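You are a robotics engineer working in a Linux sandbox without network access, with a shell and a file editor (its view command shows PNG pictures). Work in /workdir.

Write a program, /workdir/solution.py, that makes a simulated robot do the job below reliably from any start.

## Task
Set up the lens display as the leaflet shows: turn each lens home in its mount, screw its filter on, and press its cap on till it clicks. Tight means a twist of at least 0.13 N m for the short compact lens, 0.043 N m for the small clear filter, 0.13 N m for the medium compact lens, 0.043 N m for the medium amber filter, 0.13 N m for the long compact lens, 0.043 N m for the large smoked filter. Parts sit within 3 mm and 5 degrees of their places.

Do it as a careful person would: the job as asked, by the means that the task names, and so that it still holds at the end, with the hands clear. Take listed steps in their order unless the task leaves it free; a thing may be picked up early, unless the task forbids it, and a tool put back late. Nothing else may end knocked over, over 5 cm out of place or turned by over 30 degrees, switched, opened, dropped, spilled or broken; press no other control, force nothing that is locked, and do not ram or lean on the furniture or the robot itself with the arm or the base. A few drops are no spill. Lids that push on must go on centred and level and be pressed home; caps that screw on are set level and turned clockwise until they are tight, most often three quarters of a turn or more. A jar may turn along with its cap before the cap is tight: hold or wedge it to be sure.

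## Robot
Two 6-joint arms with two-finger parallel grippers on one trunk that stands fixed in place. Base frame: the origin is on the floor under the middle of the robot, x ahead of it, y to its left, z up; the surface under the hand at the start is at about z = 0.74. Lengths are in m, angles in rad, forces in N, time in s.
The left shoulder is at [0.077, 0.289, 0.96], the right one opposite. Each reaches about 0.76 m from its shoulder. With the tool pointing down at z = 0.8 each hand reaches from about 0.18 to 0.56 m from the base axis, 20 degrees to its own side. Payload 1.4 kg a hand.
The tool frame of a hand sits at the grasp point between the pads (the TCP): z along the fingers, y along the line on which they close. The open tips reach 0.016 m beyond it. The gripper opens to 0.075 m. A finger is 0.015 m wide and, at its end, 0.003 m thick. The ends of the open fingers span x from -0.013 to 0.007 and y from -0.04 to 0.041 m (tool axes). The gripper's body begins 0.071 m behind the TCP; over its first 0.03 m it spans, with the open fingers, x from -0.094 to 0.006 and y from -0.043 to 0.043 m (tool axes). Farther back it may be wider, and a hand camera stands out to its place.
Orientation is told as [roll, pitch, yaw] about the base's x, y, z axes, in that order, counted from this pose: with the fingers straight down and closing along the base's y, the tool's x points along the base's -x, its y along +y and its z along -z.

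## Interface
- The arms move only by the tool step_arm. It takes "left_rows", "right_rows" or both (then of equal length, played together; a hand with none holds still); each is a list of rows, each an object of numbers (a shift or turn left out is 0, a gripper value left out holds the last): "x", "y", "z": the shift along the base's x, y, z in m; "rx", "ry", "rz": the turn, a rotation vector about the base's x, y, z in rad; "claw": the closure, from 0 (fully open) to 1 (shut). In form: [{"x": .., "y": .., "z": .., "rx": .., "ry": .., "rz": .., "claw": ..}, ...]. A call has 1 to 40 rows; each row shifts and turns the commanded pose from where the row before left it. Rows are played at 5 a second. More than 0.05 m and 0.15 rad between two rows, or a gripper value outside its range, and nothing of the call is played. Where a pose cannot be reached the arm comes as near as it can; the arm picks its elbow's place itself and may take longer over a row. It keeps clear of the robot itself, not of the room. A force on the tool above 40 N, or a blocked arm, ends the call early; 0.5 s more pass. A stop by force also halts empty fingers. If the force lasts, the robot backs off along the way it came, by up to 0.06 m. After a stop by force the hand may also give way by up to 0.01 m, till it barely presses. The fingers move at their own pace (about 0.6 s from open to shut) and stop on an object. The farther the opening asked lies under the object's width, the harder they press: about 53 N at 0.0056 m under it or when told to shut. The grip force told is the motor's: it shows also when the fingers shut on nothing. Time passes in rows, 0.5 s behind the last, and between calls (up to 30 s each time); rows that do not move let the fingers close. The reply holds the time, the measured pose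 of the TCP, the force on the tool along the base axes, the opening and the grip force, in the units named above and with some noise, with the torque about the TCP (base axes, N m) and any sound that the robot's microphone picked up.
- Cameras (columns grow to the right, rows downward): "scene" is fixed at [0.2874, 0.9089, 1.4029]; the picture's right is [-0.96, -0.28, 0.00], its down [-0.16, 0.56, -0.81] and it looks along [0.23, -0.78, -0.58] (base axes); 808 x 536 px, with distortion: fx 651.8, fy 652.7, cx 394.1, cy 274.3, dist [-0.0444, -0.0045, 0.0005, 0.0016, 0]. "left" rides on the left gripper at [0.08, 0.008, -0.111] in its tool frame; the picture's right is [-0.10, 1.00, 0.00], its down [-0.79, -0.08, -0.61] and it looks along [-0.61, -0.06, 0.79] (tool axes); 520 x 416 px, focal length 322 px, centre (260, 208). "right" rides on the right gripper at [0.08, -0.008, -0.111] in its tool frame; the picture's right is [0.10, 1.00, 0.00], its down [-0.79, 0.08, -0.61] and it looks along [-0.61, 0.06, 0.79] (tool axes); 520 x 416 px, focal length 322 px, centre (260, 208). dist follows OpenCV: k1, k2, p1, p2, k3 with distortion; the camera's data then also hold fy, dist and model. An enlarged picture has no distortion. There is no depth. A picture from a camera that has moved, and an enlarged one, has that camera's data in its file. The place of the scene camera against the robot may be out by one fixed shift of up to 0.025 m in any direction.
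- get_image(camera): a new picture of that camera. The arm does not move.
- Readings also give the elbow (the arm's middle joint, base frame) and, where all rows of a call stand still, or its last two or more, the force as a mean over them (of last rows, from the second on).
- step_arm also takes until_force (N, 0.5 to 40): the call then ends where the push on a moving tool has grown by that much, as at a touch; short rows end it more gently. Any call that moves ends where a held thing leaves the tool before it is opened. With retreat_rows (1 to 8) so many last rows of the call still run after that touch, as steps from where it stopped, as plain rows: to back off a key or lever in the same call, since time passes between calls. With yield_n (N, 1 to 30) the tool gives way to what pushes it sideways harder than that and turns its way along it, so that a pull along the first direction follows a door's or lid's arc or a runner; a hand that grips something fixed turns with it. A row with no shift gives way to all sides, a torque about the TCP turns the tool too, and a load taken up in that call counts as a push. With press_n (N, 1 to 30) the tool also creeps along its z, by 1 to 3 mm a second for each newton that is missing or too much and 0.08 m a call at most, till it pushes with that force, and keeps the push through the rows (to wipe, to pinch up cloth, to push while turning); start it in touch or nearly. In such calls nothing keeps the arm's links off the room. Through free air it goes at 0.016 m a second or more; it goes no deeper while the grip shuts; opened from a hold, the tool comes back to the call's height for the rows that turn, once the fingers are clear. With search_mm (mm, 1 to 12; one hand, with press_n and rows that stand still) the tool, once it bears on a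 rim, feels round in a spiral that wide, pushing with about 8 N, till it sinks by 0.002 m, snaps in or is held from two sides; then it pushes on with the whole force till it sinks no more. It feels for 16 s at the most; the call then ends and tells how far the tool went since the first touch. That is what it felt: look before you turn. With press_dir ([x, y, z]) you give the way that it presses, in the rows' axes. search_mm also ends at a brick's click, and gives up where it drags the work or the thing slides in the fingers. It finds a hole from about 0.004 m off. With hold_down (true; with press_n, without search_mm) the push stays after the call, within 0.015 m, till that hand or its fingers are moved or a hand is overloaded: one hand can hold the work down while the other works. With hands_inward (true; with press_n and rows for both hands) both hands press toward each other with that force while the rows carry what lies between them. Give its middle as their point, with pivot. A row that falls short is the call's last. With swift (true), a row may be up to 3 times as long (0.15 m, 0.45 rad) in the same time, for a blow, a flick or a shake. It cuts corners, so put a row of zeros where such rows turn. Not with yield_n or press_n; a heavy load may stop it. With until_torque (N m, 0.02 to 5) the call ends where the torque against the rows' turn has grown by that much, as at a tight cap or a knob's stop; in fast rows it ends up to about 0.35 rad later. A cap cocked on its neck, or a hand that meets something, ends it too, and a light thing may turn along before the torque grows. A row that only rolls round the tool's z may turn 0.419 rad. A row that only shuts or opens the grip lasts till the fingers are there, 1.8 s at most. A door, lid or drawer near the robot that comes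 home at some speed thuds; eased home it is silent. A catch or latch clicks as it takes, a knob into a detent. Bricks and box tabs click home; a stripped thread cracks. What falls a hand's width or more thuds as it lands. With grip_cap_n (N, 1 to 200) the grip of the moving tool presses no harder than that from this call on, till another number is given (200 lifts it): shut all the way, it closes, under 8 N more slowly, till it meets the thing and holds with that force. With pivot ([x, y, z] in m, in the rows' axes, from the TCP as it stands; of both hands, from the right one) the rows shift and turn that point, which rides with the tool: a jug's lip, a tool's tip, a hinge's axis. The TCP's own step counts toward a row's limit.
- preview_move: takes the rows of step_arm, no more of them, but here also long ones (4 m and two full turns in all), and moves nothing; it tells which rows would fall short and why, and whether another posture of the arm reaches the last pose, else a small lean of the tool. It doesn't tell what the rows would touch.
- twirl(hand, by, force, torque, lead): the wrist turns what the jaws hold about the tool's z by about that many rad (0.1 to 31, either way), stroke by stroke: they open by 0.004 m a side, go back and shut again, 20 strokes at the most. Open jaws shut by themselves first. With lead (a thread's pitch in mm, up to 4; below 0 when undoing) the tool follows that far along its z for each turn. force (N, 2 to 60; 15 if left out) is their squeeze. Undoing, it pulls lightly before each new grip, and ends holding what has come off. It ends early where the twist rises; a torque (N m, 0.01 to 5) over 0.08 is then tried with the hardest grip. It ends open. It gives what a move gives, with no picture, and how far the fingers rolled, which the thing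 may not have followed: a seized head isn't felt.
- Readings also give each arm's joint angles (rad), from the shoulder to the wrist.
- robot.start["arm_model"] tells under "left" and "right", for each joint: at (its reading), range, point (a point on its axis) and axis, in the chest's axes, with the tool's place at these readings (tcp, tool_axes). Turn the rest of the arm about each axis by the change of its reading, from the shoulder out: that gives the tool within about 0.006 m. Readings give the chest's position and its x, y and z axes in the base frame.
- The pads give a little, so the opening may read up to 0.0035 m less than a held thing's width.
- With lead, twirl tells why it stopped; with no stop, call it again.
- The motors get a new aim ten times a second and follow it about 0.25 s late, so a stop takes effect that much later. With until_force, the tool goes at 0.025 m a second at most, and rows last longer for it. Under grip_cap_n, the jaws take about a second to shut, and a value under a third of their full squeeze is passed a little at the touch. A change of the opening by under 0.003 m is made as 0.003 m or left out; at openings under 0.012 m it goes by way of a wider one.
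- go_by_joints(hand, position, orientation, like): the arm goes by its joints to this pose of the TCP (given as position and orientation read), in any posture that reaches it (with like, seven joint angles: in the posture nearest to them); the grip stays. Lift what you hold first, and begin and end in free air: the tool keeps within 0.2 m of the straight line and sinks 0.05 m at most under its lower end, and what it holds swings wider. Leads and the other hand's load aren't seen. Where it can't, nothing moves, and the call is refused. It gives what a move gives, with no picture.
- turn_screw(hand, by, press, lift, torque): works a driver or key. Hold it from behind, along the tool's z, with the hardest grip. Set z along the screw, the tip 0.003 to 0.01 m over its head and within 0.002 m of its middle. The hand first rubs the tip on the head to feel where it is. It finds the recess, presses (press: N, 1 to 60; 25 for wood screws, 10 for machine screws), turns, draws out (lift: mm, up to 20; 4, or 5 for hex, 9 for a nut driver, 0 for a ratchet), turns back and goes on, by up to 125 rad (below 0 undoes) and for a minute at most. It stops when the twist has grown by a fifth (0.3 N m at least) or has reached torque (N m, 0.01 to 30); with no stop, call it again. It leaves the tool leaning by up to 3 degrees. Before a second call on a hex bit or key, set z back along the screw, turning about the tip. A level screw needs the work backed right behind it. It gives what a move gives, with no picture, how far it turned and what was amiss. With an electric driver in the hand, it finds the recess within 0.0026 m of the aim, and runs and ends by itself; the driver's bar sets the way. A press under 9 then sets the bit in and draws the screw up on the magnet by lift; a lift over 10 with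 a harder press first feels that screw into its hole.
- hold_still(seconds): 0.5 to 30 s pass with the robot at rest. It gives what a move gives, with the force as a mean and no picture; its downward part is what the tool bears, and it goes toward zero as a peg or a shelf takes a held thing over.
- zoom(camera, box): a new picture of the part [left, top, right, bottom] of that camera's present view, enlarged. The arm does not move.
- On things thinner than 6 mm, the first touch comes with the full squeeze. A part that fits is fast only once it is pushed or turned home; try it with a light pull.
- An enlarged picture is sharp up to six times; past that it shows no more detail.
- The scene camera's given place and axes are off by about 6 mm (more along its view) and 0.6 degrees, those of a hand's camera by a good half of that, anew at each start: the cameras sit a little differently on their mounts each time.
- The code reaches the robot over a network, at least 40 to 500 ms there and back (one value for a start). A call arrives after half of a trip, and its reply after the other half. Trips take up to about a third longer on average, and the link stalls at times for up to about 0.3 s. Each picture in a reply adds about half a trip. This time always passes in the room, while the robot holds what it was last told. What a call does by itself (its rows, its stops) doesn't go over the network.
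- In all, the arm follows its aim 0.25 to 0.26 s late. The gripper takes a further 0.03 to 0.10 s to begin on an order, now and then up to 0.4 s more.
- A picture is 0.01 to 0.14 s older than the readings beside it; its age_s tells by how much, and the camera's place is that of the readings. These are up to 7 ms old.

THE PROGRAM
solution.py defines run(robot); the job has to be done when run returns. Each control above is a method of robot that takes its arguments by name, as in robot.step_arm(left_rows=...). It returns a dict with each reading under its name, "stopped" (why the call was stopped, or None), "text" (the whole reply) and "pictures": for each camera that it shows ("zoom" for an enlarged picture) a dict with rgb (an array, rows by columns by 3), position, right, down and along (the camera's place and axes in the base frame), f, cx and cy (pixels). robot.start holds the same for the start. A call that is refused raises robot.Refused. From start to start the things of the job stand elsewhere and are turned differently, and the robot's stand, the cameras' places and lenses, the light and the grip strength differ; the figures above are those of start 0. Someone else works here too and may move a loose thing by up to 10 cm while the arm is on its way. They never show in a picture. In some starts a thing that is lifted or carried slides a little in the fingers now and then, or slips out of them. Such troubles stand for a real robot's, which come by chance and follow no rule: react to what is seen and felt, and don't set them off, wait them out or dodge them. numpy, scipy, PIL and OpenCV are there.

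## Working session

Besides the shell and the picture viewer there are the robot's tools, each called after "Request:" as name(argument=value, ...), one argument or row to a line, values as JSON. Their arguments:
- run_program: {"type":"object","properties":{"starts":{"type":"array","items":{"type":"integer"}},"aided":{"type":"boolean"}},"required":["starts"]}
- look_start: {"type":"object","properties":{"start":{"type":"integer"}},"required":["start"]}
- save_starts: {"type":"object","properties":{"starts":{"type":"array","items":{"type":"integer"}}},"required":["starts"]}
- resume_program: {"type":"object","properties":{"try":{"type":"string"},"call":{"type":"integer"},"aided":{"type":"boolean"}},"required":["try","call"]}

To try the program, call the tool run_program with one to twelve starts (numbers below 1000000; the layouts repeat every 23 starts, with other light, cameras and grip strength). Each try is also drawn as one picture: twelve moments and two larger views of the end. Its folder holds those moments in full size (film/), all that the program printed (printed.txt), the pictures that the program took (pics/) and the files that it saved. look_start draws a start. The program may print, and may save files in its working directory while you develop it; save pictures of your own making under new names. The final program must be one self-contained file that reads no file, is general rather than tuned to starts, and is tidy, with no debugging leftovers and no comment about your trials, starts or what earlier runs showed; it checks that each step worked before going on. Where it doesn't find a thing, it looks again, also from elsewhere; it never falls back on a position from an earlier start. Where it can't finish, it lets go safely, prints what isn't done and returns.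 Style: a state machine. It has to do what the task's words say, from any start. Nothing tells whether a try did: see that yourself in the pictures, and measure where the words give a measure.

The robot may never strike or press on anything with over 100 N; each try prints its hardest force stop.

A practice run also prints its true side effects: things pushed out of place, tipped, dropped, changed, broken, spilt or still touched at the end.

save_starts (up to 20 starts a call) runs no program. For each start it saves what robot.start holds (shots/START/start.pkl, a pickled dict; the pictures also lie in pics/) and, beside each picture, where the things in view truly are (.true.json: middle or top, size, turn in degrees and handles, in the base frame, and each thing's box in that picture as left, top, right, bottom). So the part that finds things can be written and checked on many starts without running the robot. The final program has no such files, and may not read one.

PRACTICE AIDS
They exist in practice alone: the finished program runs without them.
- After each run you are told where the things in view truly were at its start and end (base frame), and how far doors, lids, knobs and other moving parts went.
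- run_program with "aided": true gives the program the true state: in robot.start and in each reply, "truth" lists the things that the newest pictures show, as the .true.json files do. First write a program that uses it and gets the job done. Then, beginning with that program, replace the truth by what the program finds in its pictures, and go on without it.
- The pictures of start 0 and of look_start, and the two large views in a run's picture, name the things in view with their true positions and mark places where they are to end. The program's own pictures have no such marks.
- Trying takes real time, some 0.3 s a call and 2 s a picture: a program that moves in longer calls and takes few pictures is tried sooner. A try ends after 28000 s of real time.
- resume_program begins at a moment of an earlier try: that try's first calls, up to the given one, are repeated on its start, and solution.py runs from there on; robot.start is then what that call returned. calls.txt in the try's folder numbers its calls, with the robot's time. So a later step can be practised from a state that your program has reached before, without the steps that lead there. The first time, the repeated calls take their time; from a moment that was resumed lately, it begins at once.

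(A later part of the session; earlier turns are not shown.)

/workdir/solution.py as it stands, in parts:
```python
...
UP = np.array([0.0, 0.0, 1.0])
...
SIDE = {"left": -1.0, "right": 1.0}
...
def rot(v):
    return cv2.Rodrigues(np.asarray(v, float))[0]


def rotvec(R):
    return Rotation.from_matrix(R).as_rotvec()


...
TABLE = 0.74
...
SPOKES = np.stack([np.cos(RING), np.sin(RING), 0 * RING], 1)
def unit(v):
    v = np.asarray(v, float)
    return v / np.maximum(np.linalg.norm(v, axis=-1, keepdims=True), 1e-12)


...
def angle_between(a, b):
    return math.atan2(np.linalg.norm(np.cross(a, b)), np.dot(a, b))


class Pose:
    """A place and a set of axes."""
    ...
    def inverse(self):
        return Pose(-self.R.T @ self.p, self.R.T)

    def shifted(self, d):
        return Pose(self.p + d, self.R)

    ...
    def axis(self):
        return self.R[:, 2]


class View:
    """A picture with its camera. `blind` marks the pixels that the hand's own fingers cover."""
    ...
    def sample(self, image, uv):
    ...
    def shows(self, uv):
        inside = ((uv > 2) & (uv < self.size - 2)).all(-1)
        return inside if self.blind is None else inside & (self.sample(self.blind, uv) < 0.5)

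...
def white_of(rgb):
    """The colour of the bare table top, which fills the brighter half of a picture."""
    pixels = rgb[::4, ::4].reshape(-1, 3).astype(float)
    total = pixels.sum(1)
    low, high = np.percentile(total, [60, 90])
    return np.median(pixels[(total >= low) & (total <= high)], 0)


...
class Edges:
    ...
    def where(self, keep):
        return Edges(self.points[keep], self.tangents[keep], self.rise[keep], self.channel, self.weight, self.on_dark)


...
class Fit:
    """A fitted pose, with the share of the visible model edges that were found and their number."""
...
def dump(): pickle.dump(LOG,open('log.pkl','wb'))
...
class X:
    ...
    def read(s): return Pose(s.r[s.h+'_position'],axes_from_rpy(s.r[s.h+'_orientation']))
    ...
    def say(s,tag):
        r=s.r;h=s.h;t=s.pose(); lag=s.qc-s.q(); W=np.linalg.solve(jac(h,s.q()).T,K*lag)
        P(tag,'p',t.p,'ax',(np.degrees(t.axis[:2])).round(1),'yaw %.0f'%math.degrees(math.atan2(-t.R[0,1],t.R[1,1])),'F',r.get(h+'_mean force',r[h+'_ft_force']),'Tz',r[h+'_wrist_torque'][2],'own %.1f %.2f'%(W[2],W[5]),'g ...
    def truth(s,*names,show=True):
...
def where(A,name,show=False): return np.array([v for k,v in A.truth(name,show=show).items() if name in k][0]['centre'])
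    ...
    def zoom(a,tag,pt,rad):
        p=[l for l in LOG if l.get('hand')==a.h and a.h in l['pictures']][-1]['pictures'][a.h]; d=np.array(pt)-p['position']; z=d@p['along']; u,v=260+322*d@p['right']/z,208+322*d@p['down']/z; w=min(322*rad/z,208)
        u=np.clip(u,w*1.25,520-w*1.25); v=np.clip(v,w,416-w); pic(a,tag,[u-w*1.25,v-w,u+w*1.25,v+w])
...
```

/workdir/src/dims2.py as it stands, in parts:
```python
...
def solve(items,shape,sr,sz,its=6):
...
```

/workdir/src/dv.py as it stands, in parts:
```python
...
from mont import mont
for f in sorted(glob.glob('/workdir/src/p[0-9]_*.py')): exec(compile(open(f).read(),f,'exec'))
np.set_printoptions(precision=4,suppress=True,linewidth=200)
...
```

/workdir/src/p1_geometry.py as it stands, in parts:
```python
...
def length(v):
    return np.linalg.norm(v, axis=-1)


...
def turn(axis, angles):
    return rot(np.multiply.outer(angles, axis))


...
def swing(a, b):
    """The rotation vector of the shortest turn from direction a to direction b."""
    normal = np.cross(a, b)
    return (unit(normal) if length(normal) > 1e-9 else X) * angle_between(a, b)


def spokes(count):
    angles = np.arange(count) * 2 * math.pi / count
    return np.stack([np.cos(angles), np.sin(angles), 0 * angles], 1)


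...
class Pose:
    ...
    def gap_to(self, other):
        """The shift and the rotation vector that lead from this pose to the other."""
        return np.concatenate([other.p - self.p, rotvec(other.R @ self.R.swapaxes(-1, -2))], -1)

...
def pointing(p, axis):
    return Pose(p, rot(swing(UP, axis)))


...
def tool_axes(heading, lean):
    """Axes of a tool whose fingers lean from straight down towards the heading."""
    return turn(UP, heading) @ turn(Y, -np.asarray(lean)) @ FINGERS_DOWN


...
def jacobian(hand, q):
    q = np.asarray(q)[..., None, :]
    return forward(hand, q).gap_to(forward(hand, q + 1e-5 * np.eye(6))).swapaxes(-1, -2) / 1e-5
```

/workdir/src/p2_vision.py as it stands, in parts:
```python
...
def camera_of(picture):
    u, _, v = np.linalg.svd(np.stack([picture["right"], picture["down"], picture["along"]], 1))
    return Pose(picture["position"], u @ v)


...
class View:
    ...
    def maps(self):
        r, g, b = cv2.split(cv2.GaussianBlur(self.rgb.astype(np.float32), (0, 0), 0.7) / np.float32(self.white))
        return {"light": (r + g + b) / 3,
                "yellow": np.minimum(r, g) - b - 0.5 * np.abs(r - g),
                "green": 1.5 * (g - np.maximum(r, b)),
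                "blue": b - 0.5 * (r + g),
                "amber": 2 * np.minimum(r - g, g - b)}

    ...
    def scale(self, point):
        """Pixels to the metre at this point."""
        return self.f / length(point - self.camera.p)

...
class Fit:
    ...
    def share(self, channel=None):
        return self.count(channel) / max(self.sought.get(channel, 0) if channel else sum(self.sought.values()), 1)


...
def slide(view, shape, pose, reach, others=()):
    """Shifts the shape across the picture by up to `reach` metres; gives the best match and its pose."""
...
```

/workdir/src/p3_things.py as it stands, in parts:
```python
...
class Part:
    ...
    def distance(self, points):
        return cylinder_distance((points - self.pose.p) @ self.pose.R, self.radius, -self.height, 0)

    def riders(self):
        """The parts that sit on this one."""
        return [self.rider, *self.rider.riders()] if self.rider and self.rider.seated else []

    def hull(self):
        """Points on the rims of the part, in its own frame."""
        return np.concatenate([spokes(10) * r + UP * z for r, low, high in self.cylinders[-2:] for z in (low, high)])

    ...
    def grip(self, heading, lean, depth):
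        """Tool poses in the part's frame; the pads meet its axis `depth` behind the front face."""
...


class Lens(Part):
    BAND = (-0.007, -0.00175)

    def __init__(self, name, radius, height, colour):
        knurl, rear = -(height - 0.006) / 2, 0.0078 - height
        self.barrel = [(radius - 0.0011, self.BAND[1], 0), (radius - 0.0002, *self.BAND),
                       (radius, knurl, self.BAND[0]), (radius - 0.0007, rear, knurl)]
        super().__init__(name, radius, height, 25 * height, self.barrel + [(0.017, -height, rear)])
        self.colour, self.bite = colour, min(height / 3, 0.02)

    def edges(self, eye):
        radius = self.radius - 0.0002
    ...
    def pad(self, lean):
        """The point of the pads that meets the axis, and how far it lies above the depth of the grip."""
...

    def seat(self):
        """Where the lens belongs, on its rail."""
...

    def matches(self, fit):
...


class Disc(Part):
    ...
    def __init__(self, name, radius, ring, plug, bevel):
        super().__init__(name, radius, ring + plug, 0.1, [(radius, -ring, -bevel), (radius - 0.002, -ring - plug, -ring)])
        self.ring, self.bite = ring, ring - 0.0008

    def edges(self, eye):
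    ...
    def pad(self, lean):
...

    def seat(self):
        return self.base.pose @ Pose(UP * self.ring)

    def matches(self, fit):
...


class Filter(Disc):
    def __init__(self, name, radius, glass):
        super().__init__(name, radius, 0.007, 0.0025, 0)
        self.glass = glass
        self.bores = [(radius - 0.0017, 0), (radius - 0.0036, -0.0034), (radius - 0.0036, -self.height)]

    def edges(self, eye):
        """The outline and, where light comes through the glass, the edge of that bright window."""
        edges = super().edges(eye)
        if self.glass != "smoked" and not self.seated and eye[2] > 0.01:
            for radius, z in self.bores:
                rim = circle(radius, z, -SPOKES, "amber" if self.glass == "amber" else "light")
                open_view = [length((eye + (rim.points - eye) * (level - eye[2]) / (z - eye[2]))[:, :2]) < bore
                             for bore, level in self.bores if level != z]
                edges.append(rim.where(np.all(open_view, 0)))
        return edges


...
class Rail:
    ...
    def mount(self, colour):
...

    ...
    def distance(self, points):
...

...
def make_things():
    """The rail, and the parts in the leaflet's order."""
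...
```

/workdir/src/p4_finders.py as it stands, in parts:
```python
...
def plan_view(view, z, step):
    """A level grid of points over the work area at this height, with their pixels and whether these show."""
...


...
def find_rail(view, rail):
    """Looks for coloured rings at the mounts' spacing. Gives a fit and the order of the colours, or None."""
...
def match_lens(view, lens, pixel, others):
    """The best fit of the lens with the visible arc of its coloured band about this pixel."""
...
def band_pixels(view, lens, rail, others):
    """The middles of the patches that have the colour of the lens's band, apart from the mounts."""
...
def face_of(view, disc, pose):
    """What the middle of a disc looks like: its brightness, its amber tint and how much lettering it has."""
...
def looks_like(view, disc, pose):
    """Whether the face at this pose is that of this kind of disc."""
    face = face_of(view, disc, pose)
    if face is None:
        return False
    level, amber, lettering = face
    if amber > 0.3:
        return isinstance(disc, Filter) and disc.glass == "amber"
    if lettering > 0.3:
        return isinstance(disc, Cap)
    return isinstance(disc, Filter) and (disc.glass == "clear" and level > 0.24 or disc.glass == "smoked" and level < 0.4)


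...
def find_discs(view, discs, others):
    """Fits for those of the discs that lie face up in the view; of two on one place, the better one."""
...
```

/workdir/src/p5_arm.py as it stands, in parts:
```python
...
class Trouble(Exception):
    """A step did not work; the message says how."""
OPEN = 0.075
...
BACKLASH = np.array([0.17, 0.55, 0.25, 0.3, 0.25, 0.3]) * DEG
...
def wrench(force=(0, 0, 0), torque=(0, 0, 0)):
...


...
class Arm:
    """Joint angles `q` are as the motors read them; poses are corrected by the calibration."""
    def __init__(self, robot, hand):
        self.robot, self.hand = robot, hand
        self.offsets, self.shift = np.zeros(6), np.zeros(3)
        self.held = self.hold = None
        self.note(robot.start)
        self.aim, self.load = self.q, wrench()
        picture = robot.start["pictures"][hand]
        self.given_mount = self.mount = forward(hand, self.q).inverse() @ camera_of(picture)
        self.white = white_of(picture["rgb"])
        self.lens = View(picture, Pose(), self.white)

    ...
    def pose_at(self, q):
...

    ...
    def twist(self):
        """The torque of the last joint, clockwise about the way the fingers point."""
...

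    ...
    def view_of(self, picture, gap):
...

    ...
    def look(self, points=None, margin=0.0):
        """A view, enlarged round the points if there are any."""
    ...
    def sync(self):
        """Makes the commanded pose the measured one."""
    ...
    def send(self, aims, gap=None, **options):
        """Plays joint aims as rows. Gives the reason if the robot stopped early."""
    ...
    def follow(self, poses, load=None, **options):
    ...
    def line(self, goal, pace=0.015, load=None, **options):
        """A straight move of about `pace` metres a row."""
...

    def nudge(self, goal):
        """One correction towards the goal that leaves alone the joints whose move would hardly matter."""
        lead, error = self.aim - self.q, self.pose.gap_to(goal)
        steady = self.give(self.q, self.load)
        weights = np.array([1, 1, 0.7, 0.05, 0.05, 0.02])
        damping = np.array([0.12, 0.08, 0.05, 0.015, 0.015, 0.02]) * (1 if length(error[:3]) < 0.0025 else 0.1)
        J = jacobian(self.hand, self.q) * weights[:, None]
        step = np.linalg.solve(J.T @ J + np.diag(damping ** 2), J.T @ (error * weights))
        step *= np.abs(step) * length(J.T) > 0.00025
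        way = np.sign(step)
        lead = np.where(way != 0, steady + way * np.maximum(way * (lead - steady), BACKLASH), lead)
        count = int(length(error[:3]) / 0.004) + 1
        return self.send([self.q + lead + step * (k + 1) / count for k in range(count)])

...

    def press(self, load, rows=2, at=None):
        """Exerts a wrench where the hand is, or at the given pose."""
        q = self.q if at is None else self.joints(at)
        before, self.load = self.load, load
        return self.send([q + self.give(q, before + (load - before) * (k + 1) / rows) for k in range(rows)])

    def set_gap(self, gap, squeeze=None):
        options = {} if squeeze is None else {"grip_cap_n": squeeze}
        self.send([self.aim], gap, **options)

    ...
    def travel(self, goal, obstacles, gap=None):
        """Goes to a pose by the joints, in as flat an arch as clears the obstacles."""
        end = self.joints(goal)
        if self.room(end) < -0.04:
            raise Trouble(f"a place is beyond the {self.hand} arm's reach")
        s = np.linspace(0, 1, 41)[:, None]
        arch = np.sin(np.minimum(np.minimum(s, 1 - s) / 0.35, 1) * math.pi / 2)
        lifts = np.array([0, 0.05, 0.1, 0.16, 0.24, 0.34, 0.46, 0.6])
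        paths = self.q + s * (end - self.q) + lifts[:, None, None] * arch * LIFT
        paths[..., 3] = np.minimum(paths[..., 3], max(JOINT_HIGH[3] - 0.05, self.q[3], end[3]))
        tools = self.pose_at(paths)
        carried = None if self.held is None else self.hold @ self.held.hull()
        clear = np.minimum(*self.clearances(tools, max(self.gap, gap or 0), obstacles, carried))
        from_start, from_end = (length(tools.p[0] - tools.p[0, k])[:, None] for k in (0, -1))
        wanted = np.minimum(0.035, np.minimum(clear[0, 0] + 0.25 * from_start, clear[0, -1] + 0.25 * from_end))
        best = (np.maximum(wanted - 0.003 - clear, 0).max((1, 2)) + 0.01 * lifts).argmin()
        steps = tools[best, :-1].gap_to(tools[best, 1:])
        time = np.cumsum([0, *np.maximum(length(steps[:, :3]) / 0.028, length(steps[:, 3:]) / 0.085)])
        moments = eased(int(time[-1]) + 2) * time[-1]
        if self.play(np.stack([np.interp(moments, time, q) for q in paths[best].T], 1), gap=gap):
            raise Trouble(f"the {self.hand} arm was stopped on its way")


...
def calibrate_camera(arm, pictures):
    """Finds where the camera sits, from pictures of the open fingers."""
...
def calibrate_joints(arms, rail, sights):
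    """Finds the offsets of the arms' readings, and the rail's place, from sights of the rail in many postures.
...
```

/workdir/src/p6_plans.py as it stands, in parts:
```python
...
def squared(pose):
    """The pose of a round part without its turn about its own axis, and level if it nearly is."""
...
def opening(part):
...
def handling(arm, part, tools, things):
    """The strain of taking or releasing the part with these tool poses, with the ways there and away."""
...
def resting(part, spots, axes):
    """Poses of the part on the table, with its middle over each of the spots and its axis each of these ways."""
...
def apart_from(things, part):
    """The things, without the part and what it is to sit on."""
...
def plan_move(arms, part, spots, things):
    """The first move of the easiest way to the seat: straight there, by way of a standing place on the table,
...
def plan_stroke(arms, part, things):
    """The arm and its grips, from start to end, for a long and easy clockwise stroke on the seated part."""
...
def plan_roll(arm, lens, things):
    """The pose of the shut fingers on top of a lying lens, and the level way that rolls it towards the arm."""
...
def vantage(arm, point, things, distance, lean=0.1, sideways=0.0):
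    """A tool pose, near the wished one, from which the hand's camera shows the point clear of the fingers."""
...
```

```bash
cd /workdir/src; python - <<'E'
s=open('p5_arm.py').read()
a=s.index('    def nudge(self, goal):'); b=s.index('    def press(self')
s=s[:a]+'''    def nudge(self, goal, point):
        """One correction towards the goal that leaves alone the joints whose move would hardly matter."""
        lead, steady = self.aim - self.q, self.give(self.q, self.load)
        error = (self.pose @ Pose(point)).gap_to(goal @ Pose(point))
        error[2] *= 0.7 if error[2] < -0.003 else 1
        weights = np.array([1, 1, 0.7, 0.05, 0.05, 0.02])
        damping = np.array([0.12, 0.08, 0.05, 0.015, 0.015, 0.02]) * (1 if length(error[:3]) < 0.0025 else 0.1)
        J = jacobian(self.hand, self.q)
        J[:3] += np.cross(J[3:].T, self.pose.R @ point).T
        J *= weights[:, None]
        step = np.linalg.solve(J.T @ J + np.diag(damping ** 2), J.T @ (error * weights))
        step *= np.abs(step) * length(J.T) > 0.00025
        way = np.sign(step)
        lead = np.where(way != 0, steady + way * np.maximum(way * (lead - steady), BACKLASH), lead)
        count = int(length(error[:3]) / 0.004) + 1
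        return self.send([self.q + lead + step * (k + 1) / count for k in range(count)])

    def settle(self, goal, across, height, point=np.zeros(3)):
        """Corrects till this point of the tool is where the goal has it; tells how far off it remains."""
        for _ in range(8):
            error = goal @ point - self.pose @ point
            if length(error[:2]) < across and abs(error[2]) < height:
                break
            if self.nudge(goal, point):
                raise Trouble("the hand met something")
        return length(goal @ point - self.pose @ point)

    def lower(self, goal, push):
        """Goes down to the goal and on till something bears the hand, and pushes on that."""
        self.line(goal, pace=0.003)
        for load in (wrench(), wrench(UP * -push)):
            for _ in range(6):
                height = self.pose.p[2]
                self.follow(goal.shifted(np.outer(height - goal.p[2] - np.array([0.0015, 0.003]), UP)), load)
                if height - self.pose.p[2] < 0.0012:
                    break

'''+s[b:]
s=s.replace('''    def set_gap(self''','''    def placing(self, target):
        """The tool pose, nearest to the present one, that gives the held part the target's place and axis."""
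        now = self.pose @ self.hold
        return Pose(target.p, rot(swing(now.axis, target.axis)) @ now.R) @ self.hold.inverse()

    def set_gap(self''')
s=s.replace('''            raise Trouble(f"the {self.hand} arm was stopped on its way")''','''            raise Trouble(f"the {self.hand} arm was stopped on its way ({self.reply['stopped']})")''')
open('p5_arm.py','w').write(s)

s=open('p4_finders.py').read()
s+='''

def free_spots(views):
    """Places well inside the stretches of table that the views show bare."""
    step, bare, marked = 0.004, False, False
    for view in views:
        points, uv, shown = plan_view(view, TABLE, step)
        shown &= (view.sample(cv2.dilate(view.blind, np.ones((11, 11))), uv) < 0.5) & (view.scale(points) > 550)
        light = view.maps["light"]
        contrast = cv2.morphologyEx(light, cv2.MORPH_GRADIENT, np.ones((5, 5))) / (light + 0.1)
        bare |= shown & (view.sample(light, uv) > 0.6)
        marked |= shown & (view.sample(contrast, uv) > 0.25)
    room = cv2.distanceTransform(np.pad(np.uint8(bare & ~marked), 1), cv2.DIST_L2, 5)[1:-1, 1:-1] * step
    points, room = points[::10, ::10].reshape(-1, 3), room[::10, ::10].ravel()
    return points[(room > 0.055) & (points[:, 0] < 0.6)]
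'''
open('p4_finders.py','w').write(s)
E
cat > p7_job.py <<'E'


# ---------------------------------------------------------------------------------------------------------------
# The job, as a state machine
# ---------------------------------------------------------------------------------------------------------------

LOOKOUTS = {"left": ((0.3, 0.05), (-0.5, 0.05), (-0.65, 0.5), (-0.1, 0.5), (0.45, 0.5)),
            "right": ((-0.2, 0.0), (0.3, 0.0), (0.0, 0.35), (0.6, 0.35))}
RAIL_VIEWS = ((0.28, -0.2, 0.9), (0.3, 0.4, 0.0), (0.33, 0.1, 0.4), (0.28, -0.2, -0.9))
FINGER_BOX = [110, 110, 410, 350]
FINE = (0.003, 0.002, 0.001, 0.0007)
SETBACKS = 8
TURNING_GRIP, CARRYING_GRIP = 20, 32
FIRM_TWIST = 0.22


def lookout(hand, heading, lean):
    return Pose(SHOULDER[hand] + turn(UP, heading) @ [0.24, 0, 0.02], tool_axes(heading, lean))


def merit(fit):
    return fit.share() ** 2 * math.sqrt(fit.count())


class Job:
    """Each state is a method that does one step, checks it, and gives the next state."""

    def __init__(self, robot):
        self.robot = robot
        self.arms = [Arm(robot, hand) for hand in SIDE]
        self.rail, self.parts = make_things()
        self.waiting = list(self.parts)
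        self.arm = self.part = self.move = None
        self.pictures, self.spots, self.setbacks, self.moves = [], np.zeros((0, 3)), 0, 0

    def run(self):
        state = self.survey
        while state:
            try:
                state = state()
            except (Trouble, self.robot.Refused) as trouble:
                print(f"{self.part.name if self.part else 'looking round'}: {trouble}")
                self.setbacks += 1
                state = self.recover if self.setbacks < SETBACKS + 3 else None
        undone = [part.name for part in self.parts if not part.done]
        print("Not done: " + ", ".join(undone) if undone else "The lens display is set up.")

    # What is known

    def placed(self):
        """The parts whose places are known, brought up to date."""
        for part in self.parts:
            if part.seated and isinstance(part, Disc):
                part.pose = part.seat()
        if self.arm and self.arm.held and not self.arm.held.seated:
            self.arm.held.pose = self.arm.pose @ self.arm.hold
        return [part for part in self.parts if part.pose is not None]

    def things(self):
        return [thing for thing in (self.rail, *self.placed()) if thing.pose is not None and thing is not self.arm.held]

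    def free(self):
        """The spots of bare table that nothing has come to since."""
        return self.spots[np.all([thing.distance(self.spots + UP * 0.01) > 0.055 for thing in self.things()], 0)]

    # Moving and looking

    def use(self, arm):
        """Makes this arm the working one, with the other out of its way."""
        if arm is not self.arm:
            self.arm, = (other for other in self.arms if other is not arm)
            self.park()
            self.arm = arm

    def park(self):
        self.go(lookout(self.arm.hand, -0.85 * SIDE[self.arm.hand], 0), OPEN)

    def go(self, tool, gap=None):
        self.arm.travel(tool, [Table, Leaflet, *self.things()], gap)

    def view_from_afar(self, point, distance, lean=0.1, sideways=0.0):
        """Goes where the camera shows the point; tells whether the arm can."""
        tool = vantage(self.arm, point, self.things(), distance, lean, sideways)
        if tool is not None:
            self.go(tool, None if self.arm.held else OPEN)
        return tool is not None

    def scene_view(self):
        self.park()
        height, width = self.robot.start["pictures"]["scene"]["rgb"].shape[:2]
        picture = self.robot.zoom(camera="scene", box=[0, 0, width, height])["pictures"]["zoom"]
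        return View(picture, camera_of(picture), white_of(picture["rgb"]))

    def views_all_round(self):
        for arm in sorted(self.arms, key=lambda arm: arm is not self.arm):
            self.use(arm)
            for heading, lean in LOOKOUTS[arm.hand]:
                self.go(lookout(arm.hand, heading, lean), OPEN)
                yield arm.look()
        yield self.scene_view()

    def search(self, views, wanted):
        """Gives the wanted parts the poses at which the views show them best, and the others of them none."""
        for part in wanted:
            part.pose = None
        for kind in (Lens, Disc):
            sought, others, found = [part for part in wanted if isinstance(part, kind)], self.placed(), []
            for view in views if sought else ():
                if kind is Lens:
                    fits = [(lens, match_lens(view, lens, pixel, others))
                            for lens in sought for pixel in band_pixels(view, lens, self.rail, others)]
                    found += [(lens, fit) for lens, fit in fits if lens.matches(fit)]
                else:
                    loose = [part for part in self.parts if isinstance(part, Disc) and part not in others]
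                    found += [(disc, fit) for disc, fit in find_discs(view, loose, others) if disc in sought
                              and min(length(fit.pose.p - self.rail.mount(c).p) for c in self.rail.colours) > 0.025]
            for part, fit in sorted(found, key=lambda item: -merit(item[1])):
                if part.pose is None and all(other.distance(fit.pose.p) > 0.005 for other in self.placed()):
                    part.pose = fit.pose

    def match(self, view, shape, guess, reach, spread):
        """The pose at which the view shows the shape within about `reach` of the guess, or None."""
        others = [part for part in self.placed()
                  if part is not shape and not (isinstance(shape, Lens) and part in shape.riders())]
        ray = unit(guess.p - view.camera.p)
        starts = [slide(view, shape, guess.shifted(ray * depth), reach, others)[1]
                  for depth in ((0, -0.008, 0.008) if reach > 0.01 else (0,))]
        fit = max((fit_pose([view], shape, start, FINE, spread, others, None if reach > 0.01 else guess)
                   for start in starts), key=Fit.count)
        return fit.pose if shape.matches(fit) else None

    def sight(self, part, reach):
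        """Looks at a loose part from close by and corrects its pose; tells whether it is there."""
        view = self.arm.look(part.pose @ part.hull(), reach + 0.006)
        guess = squared(part.pose)
        tilt = 0.02 if isinstance(part, Disc) and guess.axis[2] == 1 else 0.15
        pose = self.match(view, part, guess, reach, np.array([0.01, 0.01, 0.01, tilt, tilt, 0.15]))
        if pose is None or isinstance(part, Disc) and looks_like(view, part, pose) is False:
            return False
        part.pose = pose
        return True

    def sight_seat(self, reach):
        """Corrects the place of the display from a close look at the part's seat, and the part's pose in the hand."""
        arm, part = self.arm, self.part
        lens = next(lens for lens in self.parts[:3] if part is lens or part in (lens.rider, lens.rider.rider))
        shape = lens if lens.seated else self.rail
        points = (lens.pose if lens.seated else lens.seat()) @ (lens.hull() * [1.2, 1.2, 1])
        if not lens.seated:
            points = points[points[:, 2] < TABLE + 0.03]
        if arm.held:
            points = np.concatenate([points, arm.pose @ arm.hold @ part.hull(), arm.pose @ arm.hold @ (SPOKES * part.radius)])
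        view = arm.look(points, reach + 0.004)
        if arm.held:
            self.sight_held(view)
        give = 0.008 if reach > 0.01 else 0.002
        pose = self.match(view, shape, shape.pose, reach, np.array([give, give, give, 0.01, 0.01, 0.02]))
        if pose is None:
            return False
        near = shape.pose.inverse() @ (lens.pose.p if lens.seated else self.rail.mount(lens.colour).p)
        shift = pose @ near - shape.pose @ near
        for thing in (self.rail, *(other for other in self.parts if other.seated)):
            thing.pose = thing.pose.shifted(shift)
        return True

    def sight_held(self, view):
        """Corrects the pose of the part in the hand, which may have slid along the pads."""
        arm, part = self.arm, self.arm.held
        axes = np.kron(np.eye(2), arm.pose.R)
        spread = axes @ np.diag(np.square([0.002, 0.0005, 0.002, 0.01, 0.04, 0.01])) @ axes.T
        pose = self.match(view, part, arm.pose @ arm.hold, 0.004, spread)
        if pose is not None:
            arm.hold = arm.pose.inverse() @ pose
        return pose is not None

    def gripped(self):
        """How much wider than the part the thing between the fingers is."""
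        return self.arm.gap - 2 * self.part.radius

    def check_hold(self):
        if not -0.0045 < self.gripped() < 0.003:
            raise Trouble("it is not in the fingers")

    def release(self):
        arm = self.arm
        arm.press(wrench(), rows=1)
        arm.set_gap(opening(self.part))
        arm.held = None
        arm.line(arm.pose.shifted(arm.pose.axis * -BACK_OFF + UP * 0.01))

    def tool_at(self, place):
        """The easiest tool pose that puts the held part in this place."""
        tools = place @ Pose(R=turn(UP, HEADINGS)) @ self.arm.hold.inverse()
        cost = handling(self.arm, self.part, tools, apart_from(self.things(), self.part))
        if not np.isfinite(cost.min()):
            raise Trouble("the way it sits in the hand, it can't be put there")
        return tools[cost.argmin()]

    # States: getting to know the table

    def survey(self):
        for arm in self.arms:
            arm.sync()
        self.pictures = []
        for arm in self.arms:
            self.use(arm)
            pictures, fingers = [], []
            for heading, lean in LOOKOUTS[arm.hand]:
                self.go(lookout(arm.hand, heading, lean), OPEN)
                pictures.append(arm.picture())
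                if lean < 0.1:
                    fingers.append(arm.picture(FINGER_BOX))
            arm.white = np.median([white_of(picture["rgb"]) for picture in pictures], 0)
            calibrate_camera(arm, fingers)
            self.pictures += [(arm, picture) for picture in pictures]
        return self.calibrate

    def calibrate(self):
        rail = self.rail
        found = [find_rail(arm.view_of(picture, OPEN), rail) for arm, picture in self.pictures]
        found = [item for item in found if item] or [find_rail(self.scene_view(), rail)]
        if found[0] is None:
            raise Trouble("the rail is not to be seen")
        fit, rail.colours = max(found, key=lambda item: item[0].count())
        rail.pose = Pose([*fit.pose.p[:2], TABLE], turn(UP, math.atan2(fit.pose.R[1, 0], fit.pose.R[0, 0])))
        for arm in reversed(self.arms):
            self.use(arm)
            for wish in RAIL_VIEWS:
                if self.view_from_afar(rail.pose.p, *wish):
                    self.pictures.append((arm, arm.picture()))
        calibrate_joints(self.arms, rail, list(rail_sights(rail, self.pictures)))
        views = [arm.view_of(picture, OPEN) for arm, picture in self.pictures]
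        self.spots = free_spots(views)
        self.search(views, self.parts)
        return self.next_part

    # States: fetching a part

    def next_part(self):
        while self.waiting:
            self.part, self.setbacks, self.moves = self.waiting.pop(0), 0, 0
            if isinstance(self.part, Lens):
                return self.find
            if self.part.base.done:
                return self.find if self.part.pose is None else self.plan
        self.part = None
        return self.finish

    def look_over(self, place):
        """Looks for the part round this place, from two sides; tells whether it is there."""
        self.use(min(self.arms, key=lambda arm: length(place - SHOULDER[arm.hand])))
        for wish in ((0.22, 0.1, 0.0), (0.3, 0.2, 0.6)):
            if self.view_from_afar(place, *wish):
                self.search([self.arm.look(place + spokes(8) * 0.13)], [self.part])
                if self.part.pose is not None:
                    return True
        return False

    def find(self):
        part = self.part
        if part.pose is not None and self.look_over(part.middle):
            return self.plan
        for view in self.views_all_round():
            self.search([view], [part])
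            if part.pose is not None and self.look_over(part.middle):
                return self.plan
        self.setbacks += 2
        raise Trouble("it is not to be seen")

    def plan(self):
        part = self.part
        self.moves += 1
        if self.moves > 30:
            raise Trouble("it gets no nearer to its seat")
        self.move = plan_move(self.arms, part, self.free(), self.things())
        far = min(length((part.middle - shoulder)[:2]) for shoulder in SHOULDER.values()) > 0.6
        if isinstance(part, Lens) and abs(part.pose.axis[2]) < 0.3 and far and not (self.move and self.move.cost < 9):
            return self.roll
        if self.move is None:
            part.pose, place = None, part.middle
            self.look_over(place)
            raise Trouble("no arm can take it where it is")
        return self.pick

    def roll(self):
        """Rolls a lens that lies too far out to be gripped a little nearer, under the fingertips."""
        lens = self.part
        self.use(min(self.arms, key=lambda arm: length(lens.middle - SHOULDER[arm.hand])))
        arm = self.arm
        tool, _ = plan_roll(arm, lens, self.things())
        self.go(tool.shifted(tool.axis * -0.02 + UP * 0.03), 0.05)
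        if not self.sight(lens, 0.025):
            return self.find
        tool, way = plan_roll(arm, lens, self.things())
        arm.set_gap(0.004)
        arm.line(tool.shifted(UP * 0.012))
        arm.settle(tool.shifted(UP * 0.008), 0.002, 0.005)
        arm.lower(tool, 2.5)
        arm.line(arm.pose.shifted(way), pace=0.003, load=arm.load)
        arm.line(arm.pose.shifted(UP * 0.04), pace=0.008)
        lens.pose = lens.pose.shifted(way / 2)
        return self.plan

    def pick(self):
        self.use(self.move.arm)
        arm, part, planned = self.arm, self.part, squared(self.part.pose)
        tool = planned @ self.move.grip
        self.go(tool.shifted(tool.axis * -BACK_OFF), opening(part))
        if not self.sight(part, 0.025):
            return self.find
        if length(part.pose.p - planned.p) > 0.02 or angle_between(squared(part.pose).axis, planned.axis) > 10 * DEG:
            return self.plan

        def grasp():
            return Pose(part.pose.p, rot(swing(planned.axis, squared(part.pose).axis)) @ planned.R) @ self.move.grip

        tool = grasp()
        arm.line(tool.shifted(tool.axis * -0.035))
        arm.settle(tool.shifted(tool.axis * -0.035), 0.003, 0.005)
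        arm.line(tool.shifted(UP * 0.003), pace=0.008)
        if not self.sight(part, 0.006):
            raise Trouble("it is not between the fingers")
        exact = isinstance(part, Disc)
        if arm.settle(grasp(), *((0.0008, 0.0008) if exact else (0.002, 0.002))) > (0.0025 if exact else 0.006):
            raise Trouble("the fingers do not get to their place")
        arm.set_gap(0, CARRYING_GRIP)
        self.check_hold()
        arm.held, arm.hold = part, between_pads(arm.pose.inverse() @ grasp() @ self.move.grip.inverse(), part)
        arm.line(arm.pose.shifted(UP * HOVER), pace=0.008)
        self.check_hold()
        return self.insert if self.move.place is None else self.set_down

    def set_down(self):
        arm, part, place = self.arm, self.part, self.move.place
        self.go(self.tool_at(place).shifted(UP * 0.035))
        self.sight_held(arm.look(arm.pose @ arm.hold @ np.concatenate([part.hull(), SPOKES * part.radius]), 0.012))
        arm.line(arm.placing(place).shifted(UP * 0.012))
        arm.lower(arm.placing(place).shifted(UP * 0.003), 2)
        self.check_hold()
        part.pose = pointing((arm.pose @ arm.hold).p, place.axis)
        self.release()
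        return self.plan if self.setbacks < SETBACKS else self.next_part

    # States: fitting a part

    def insert(self):
        arm, part = self.arm, self.part
        self.go(self.tool_at(part.seat()).shifted(UP * HOVER))
        if not self.sight_seat(0.02):
            raise Trouble("its seat is not to be seen")
        for _ in range(3):
            foot = arm.hold @ (UP * -part.height)
            tool = arm.placing(part.seat()).shifted(UP * (part.entry + 0.009))
            arm.line(tool, pace=0.008)
            arm.settle(tool, 0.002, 0.003, foot)
            self.sight_seat(0.004)
            tool = arm.placing(part.seat())
            arm.line(tool.shifted(UP * (part.entry + 0.003)), pace=0.003)
            arm.settle(tool.shifted(UP * (part.entry + 0.002)), 0.0005, 0.001, foot)
            arm.lower(tool, 4)
            self.check_hold()
            miss = (arm.pose @ arm.hold).p - part.seat().p
            if abs(miss[2]) < 0.0035 and length(miss[:2]) < 0.003:
                part.pose, part.seated = part.seat(), True
                if isinstance(part, Cap):
                    return self.press_on
                self.release()
                return self.tighten
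            arm.line(arm.pose.shifted(UP * 0.012), pace=0.004)
        raise Trouble("it does not go into its seat")

    def regrip(self, grip):
        """Closes the fingers on the seated part; gives by how much they had to be raised to get it alone."""
        arm, part, raised = self.arm, self.part, 0
        for _ in range(4):
            arm.settle((Pose(part.pose.p) @ grip).shifted(UP * raised), 0.0012, 0.0009)
            arm.set_gap(0, TURNING_GRIP)
            if -0.003 < self.gripped() < 0.0008:
                return raised
            raised += 0.0015 * np.sign(self.gripped())
            arm.set_gap(opening(part))
        raise Trouble("the fingers do not get a hold of it on its seat")

    def tighten(self):
        part = self.part
        arm, grips = plan_stroke(self.arms, part, self.things())
        self.use(arm)
        tool = Pose(part.pose.p) @ grips[0]
        self.go(tool.shifted(tool.axis * -BACK_OFF), opening(part))
        if not self.sight_seat(0.02):
            raise Trouble("it is not to be seen on its seat")
        arm.line((Pose(part.pose.p) @ grips[0]).shifted(UP * 0.004), pace=0.008)
        self.sight_seat(0.004)
        turned, push = 0, wrench(UP * -3.5)
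        while turned < part.most_turn:
            grips = grips.shifted(UP * self.regrip(grips[0]))
            start = arm.pose
            arm.press(push)
            stopped = arm.follow(Pose(part.pose.p) @ grips[1:], push, until_torque=0.12)
            if stopped and self.holds_against_twist(push):
                part.done = True
                self.release()
                return self.next_part
            angle = -rotvec(arm.pose.R @ start.R.T)[2] % (2 * math.pi)
            angle = angle if angle < 5 else 0
            turned += max(angle, 0.3)
            arm.press(wrench(), rows=1)
            arm.set_gap(opening(part))
            back = grips[min(int(angle / (5 * DEG)), len(grips.p) - 1)::-1]
            arm.follow((Pose(part.pose.p) @ back[(len(back.p) - 1) % 2::2]).shifted(UP * 0.001))
        part.seated = False
        raise Trouble("it does not come tight")

    def holds_against_twist(self, push):
        """Twists on beyond a stop; tells whether the part bears a firm twist."""
        arm = self.arm
        arm.follow(arm.pose.turned(np.outer([-2.5, -5, -5], UP * DEG), about=self.part.pose.p), push)
        return arm.reply[arm.hand + "_wrist_torque"][2] > FIRM_TWIST

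    def press_on(self):
        arm, part = self.arm, self.part
        arm.set_gap(0, 200)
        place = arm.pose
        for force in (8, 13, 18, 23, 28, 33):
            arm.press(wrench(UP * -force), at=place)
            if "click" in arm.reply["text"].lower():
                part.done = True
                break
        arm.press(wrench(), rows=3)
        self.release()
        if not part.done:
            raise Trouble("it does not click")
        return self.next_part

    # States: getting out of trouble, and the end

    def recover(self):
        arm, part = self.arm, self.part
        if part is None:
            return self.survey if self.waiting and self.setbacks < 3 else None
        if arm.held and not part.seated and -0.0045 < self.gripped() < 0.003:
            arm.line(arm.pose.shifted(UP * 0.03))
            places = resting(part, self.free(), [UP])
            tools = Pose(places.p[:, None]) @ Pose(R=turn(UP, HEADINGS)) @ arm.hold.inverse()
            cost = handling(arm, part, tools, self.things()).min(-1) + 3 * length(places.p - arm.pose.p)
            self.move.place = places[cost.argmin()]
            return self.set_down
        self.placed()
        self.release()
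        if self.setbacks >= SETBACKS:
            return self.next_part
        return self.tighten if part.seated and not isinstance(part, Cap) else self.find

    def finish(self):
        self.park()
        return None


def between_pads(hold, part):
    """The pose of a part in the tool's frame once the pads have centred and squared it."""
    pivot = hold @ (UP * -(hold.p @ hold.axis))
    hold = hold.turned(swing(hold.axis, unit(hold.axis * [1, 0, 1])), about=pivot)
    return Pose(hold.p * [1, 0, 1], hold.R)


def rail_sights(rail, pictures):
    """What `calibrate_joints` needs, from those of the pictures that show all three mounts."""
    for arm, picture in pictures:
        view = arm.view_of(picture, OPEN)
        found = find_rail(view, rail)
        if found and found[1] == rail.colours:
            fit = fit_pose([view], rail, found[0].pose, FINE[1:], (0.05, 0.05, 0.05, 0.2, 0.2, 0.2))
            if min(fit.count(colour) for colour in rail.colours) > 20:
                q = inverse(arm.hand, camera_of(picture) @ arm.given_mount.inverse())
                covariance = 4 * np.linalg.inv(fit.information + np.eye(6)) + np.diag(np.repeat([0.001, 0.003], 3) ** 2)
                yield arm, q, arm.pose_at(q).inverse() @ fit.pose, covariance


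def run(robot):
    Job(robot).run()
E
python - <<'E'
s=open('p3_things.py').read()
s=s.replace('''class Lens(Part):
    BAND = (-0.007, -0.00175)
''','''class Lens(Part):
    BAND = (-0.007, -0.00175)
    entry, most_turn = 0.006, 200 * DEG
''')
s=s.replace('''        self.ring, self.bite = ring, ring - 0.0008
''','''        self.ring, self.entry, self.bite = ring, plug, 0.0055
''')
s=s.replace('''class Filter(Disc):
''','''class Filter(Disc):
    most_turn = 1250 * DEG

''')
s=s.replace("return self.base.pose @ Pose(UP * self.ring)","return Pose(self.base.pose.p + UP * self.ring)")
open('p3_things.py','w').write(s)
s=open('p4_finders.py').read()
s=s.replace('''    """Whether the face at this pose is that of this kind of disc."""
    face = face_of(view, disc, pose)
    if face is None:
        return False''','''    """Whether the face at this pose is that of this kind of disc; None if too little of it shows."""
    face = face_of(view, disc, pose)
    if face is None:
        return None''')
s=s.replace('''    if amber > 0.3:
        return isinstance(disc, Filter) and disc.glass == "amber"
    if lettering > 0.3:
        return isinstance(disc, Cap)
    return isinstance(disc, Filter) and (disc.glass == "clear" and level > 0.24 or disc.glass == "smoked" and level < 0.4)''','''    if isinstance(disc, Cap):
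        return bool(amber < 0.3 < lettering)
    return bool({"amber": amber > 0.3, "clear": max(amber, lettering) < 0.3 and level > 0.24,
                 "smoked": max(amber, lettering) < 0.3 and level < 0.4}[disc.glass])''')
open('p4_finders.py','w').write(s)
E
cat > log_wrap.py <<'E'


# ======== development logging (not part of the final program) ========
import pickle, time, traceback, zlib
NAMES={'short lens':'short compact lens','medium lens':'medium compact lens','long lens':'long compact lens','clear filter':'small clear filter','amber filter':'medium amber filter','smoked filter':'large smoked filter','small cap':'small pinch cap','medium cap':'medium pinch cap','large cap':'large pinch cap','lens display rail':'lens display rail'}
LOGF=[]; FITS=[]; TRUTH={}; CUR={'n':0,'clock':0,'job':None}; SNAP={}
def mm(v): return '['+' '.join('%.1f'%(x*1000) for x in np.ravel(v))+']'
def log(*a): LOGF.append('%4d %6.1f '%(CUR['n'],CUR['clock'])+' '.join(str(x) for x in a))
class Spy:
    def __init__(s,robot): s._r=robot; s.start=robot.start; s.Refused=robot.Refused
    def __getattr__(s,name):
        f=getattr(s._r,name)
        def call(**k):
            r=f(**k); CUR['n']+=1; CUR['clock']=r.get('clock',CUR['clock'])
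            for t in r.get('truth') or []: TRUTH[t['name']]=t
            tx=r.get('text','')
            if name=='step_arm':
                h='left' if 'left_rows' in k else 'right'
                snd=[l for l in tx.split('\n') if any(w in l.lower() for w in ('sound','click','thud','crack','heard'))]
                if r['stopped'] or snd: log('      !',r['stopped'],snd)
                if CUR.get('verbose'): log('        rows',len(k[h+'_rows']),'F',r[h+'_ft_force'],'T',r[h+'_wrist_torque'],'gap',r[h+'_finger_gap'],'z %.4f'%r[h+'_position'][2])
            return r
        return call
def wrap(cls,name,after=None,before=None):
    f=getattr(cls,name)
    def g(self,*a,**k):
        n=CUR['n']; b=before(self,*a,**k) if before else None
        r=f(self,*a,**k)
        if after: after(self,r,CUR['n']-n,b,*a,**k)
        return r
    g.__name__=name; setattr(cls,name,g)
def tr(p):
    t=TRUTH.get(NAMES[p.name]); return '' if not t else 'true %s tilt %s yaw %s'%(mm(t['centre']),t['tilt'],t['yaw'])
def snap(j):
    r=[a.robot for a in j.arms]; pics=j.pictures; j.robot=None; j.pictures=[]
    for a in j.arms: a.robot=None; a.reply={k:v for k,v in a.reply.items() if k!='pictures'}; a.lens.rgb=None
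    b=pickle.dumps(plain(j,{})); j.robot=r[0]; j.pictures=pics
    for a in j.arms: a.robot=r[0]
    return b
def plain(o,memo):
    if id(o) in memo: return memo[id(o)]
    if isinstance(o,(Job,Arm,Part,Rail,Pose,Move,View)):
        d={'__cls':type(o).__name__}; memo[id(o)]=d
        for k,v in o.__dict__.items(): d[k]=plain(v,memo)
        return d
    if isinstance(o,list): return [plain(x,memo) for x in o]
    if isinstance(o,tuple): return tuple(plain(x,memo) for x in o)
    return o
def unplain(o,memo):
    if id(o) in memo: return memo[id(o)]
    if isinstance(o,dict) and '__cls' in o:
        x=object.__new__(globals()[o['__cls']]); memo[id(o)]=x
        for k,v in o.items():
            if k!='__cls': setattr(x,k,unplain(v,memo))
        return x
    if isinstance(o,list): return [unplain(x,memo) for x in o]
    if isinstance(o,tuple): return tuple(unplain(x,memo) for x in o)
    return o
def enter(name):
    def before(j):
        p=j.part; log('==',name,p.name if p else '',j.arm.hand if j.arm else '',(mm(p.middle) if p.pose is not None else 'nowhere')+' '+tr(p) if p else '')
        CUR['verbose']=name in VERBOSE
        if name not in ('survey','calibrate'): SNAP[CUR['n'],name]=snap(j)
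    return before
for s_ in STATES: wrap(Job,s_,before=enter(s_))
def after_plan(j,r,n,b):
    m=j.move
    if m: log('   move',m.arm.hand,'lean %.0f cost %.1f'%(math.acos(-m.grip.axis[2])/DEG*np.sign(1e-6-m.grip.R[2,0]),m.cost),'seat' if m.place is None else mm(m.place.p)+str(m.place.axis.round(1)),'spots',len(j.free()))
wrap(Job,'plan',after_plan)
def after_cal(j,r,n,b):
    for a in j.arms: log('   ',a.hand,(a.offsets/DEG).round(1),mm(a.shift))
    for p in j.parts: log('   ',p.name,'nowhere' if p.pose is None else mm(p.middle)+str(p.pose.axis.round(2)),tr(p))
    pickle.dump([(a.hand,p) for a,p in j.pictures],open('survey.pkl','wb'))
wrap(Job,'calibrate',after_cal)
_fit_pose=fit_pose; LAST=[]
def fit_pose(*a,**k):
    f=_fit_pose(*a,**k); LAST.append(f); return f
def keep(view,j,**k):
    FITS.append(dict(n=CUR['n'],jpg=cv2.imencode('.png',view.rgb)[1],f=view.f,centre=view.centre,camera=(view.camera.p,view.camera.R),white=view.white,screens=view.screens,job=snap(j),**k))
def after_match(j,r,n,b,view,shape,guess,reach,spread):
    f=max(LAST,key=Fit.count); held=j.arm.held is shape and not shape.seated
    log('    match#%d'%len(FITS),shape.name,'held' if held else '','OK' if r else 'FAIL','%.2f %d'%(f.share(),f.count()),'d',mm(f.pose.p-guess.p),'tilt %.1f'%(angle_between(f.pose.axis,guess.axis)/DEG))
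    keep(view,j,kind='match',shape=shape.name,guess=(guess.p,guess.R),fit=(f.pose.p,f.pose.R),reach=reach,spread=spread,ok=r is not None)
wrap(Job,'match',after_match,lambda *a,**k:LAST.clear())
def after_search(j,r,n,b,views,wanted):
    if len(views)==1:
        p=wanted[0]; log('    search#%d'%len(FITS),p.name,'nowhere' if p.pose is None else mm(p.middle)+str(p.pose.axis.round(2)),tr(p))
        keep(views[0],j,kind='search',shape=p.name,fit=None if p.pose is None else (p.pose.p,p.pose.R),ok=p.pose is not None)
    LAST.clear()
wrap(Job,'search',after_search)
def after_settle(a,r,n,b,goal,across,height,point=np.zeros(3)): log('    settle',b,'->',mm(a.pose@point-goal@point),'rot %.1f'%(length(a.pose.gap_to(goal)[3:])/DEG),'calls',n)
wrap(Arm,'settle',after_settle,lambda a,goal,across,height,point=np.zeros(3):mm(a.pose@point-goal@point))
wrap(Arm,'lower',lambda a,r,n,b,goal,push:log('    lower',mm(a.pose.p-goal.p),'rot %.1f'%(length(a.pose.gap_to(goal)[3:])/DEG),'calls',n))
wrap(Arm,'set_gap',lambda a,r,n,b,gap,squeeze=None:log('    grip',mm(a.gap),a.reply[a.hand+'_grasp_force'],'moved',mm(a.pose.p-b)) if gap==0 else None,lambda a,*x,**k:a.pose.p)
def after_follow(a,r,n,b,poses,load=None,**o):
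    if 'until_torque' in o: log('    stroke %.0f of %.0f'%(-rotvec(a.pose.R@b.R.T)[2]/DEG,-rotvec(poses.R[-1]@b.R.T)[2]/DEG),'lean %.0f'%(math.acos(-b.axis[2])/DEG),'off',mm(a.pose.p-poses.p[-1]),'T',a.reply[a.hand+'_wrist_torque'],'F',a.reply[a.hand+'_ft_force'],'gap',mm(a.gap))
wrap(Arm,'follow',after_follow,lambda a,*x,**k:a.pose)
wrap(Job,'holds_against_twist',lambda j,r,n,b,*x:log('    twist',r,'turned %.1f'%(-rotvec(j.arm.pose.R@b.R.T)[2]/DEG),'T',j.arm.reply[j.arm.hand+'_wrist_torque'],'lag %.2f'%j.arm.twist(),'moved',mm(j.arm.pose.p-b.p),'gap',mm(j.arm.gap)),lambda j,*x:j.arm.pose)
_print=print
def print(*a): log('PRINT',*a); _print(*a)
class Halt(Exception): pass
def run(robot):
    spy=Spy(robot); j=Job(spy) if RESUME is None else unplain(pickle.loads(zlib.decompress(RESUME[2])),{})
    try:
        if RESUME is None: j.run()
        else:
            CUR['n']=RESUME[0]; j.robot=spy
            for a in j.arms: a.robot=spy
            j.survey=getattr(j,RESUME[1]); j.run()
    except Halt: log('halt')
    except Exception: log(traceback.format_exc()); _print(traceback.format_exc()[-600:])
    open('log.txt','w').write('\n'.join(LOGF)+'\n'); pickle.dump(dict(fits=FITS,snap=SNAP),open('fits.pkl','wb'))
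E
cat > build.py <<'E'
"""build.py [final] [resume=RUN:call:state] [verbose=a,b] [extra=file] [parts=N]"""
import sys,glob,pickle,zlib,re
o=dict(a.split('=',1) if '=' in a else (a,1) for a in sys.argv[1:])
s=''.join(open(f).read() for f in sorted(glob.glob('/workdir/src/p[0-9]_*.py')))
if 'final' not in o:
    res=None
    if 'resume' in o:
        run,n,st=o['resume'].split(':'); S=pickle.load(open(glob.glob(f'/workdir/runs/{run}*/fits.pkl')[0],'rb'))['snap']; res=(int(n),st,zlib.compress(S[int(n),st]))
    job=s[s.index('    # States: getting to know'):]; states=[n for n in re.findall(r'\n    def (\w+)\(self\):',job)]
    s+='\nRESUME=%r\nVERBOSE=%r\nSTATES=%r\n'%(res,o.get('verbose','').split(','),states)+open('/workdir/src/log_wrap.py').read()
    if 'parts' in o: s+='''
def halt_(j):
    if len(j.waiting)<=9-%s: raise Halt
wrap(Job,'next_part',before=halt_)
'''%o['parts']
    if 'extra' in o: s+=open(o['extra']).read()
compile(s,'s','exec'); open('/workdir/solution.py','w').write(s); print(len(s.split('\n')),'lines')
E
python build.py parts=1; python -m pyflakes ../solution.py 2>/dev/null | head
```

```text
1861 lines
```

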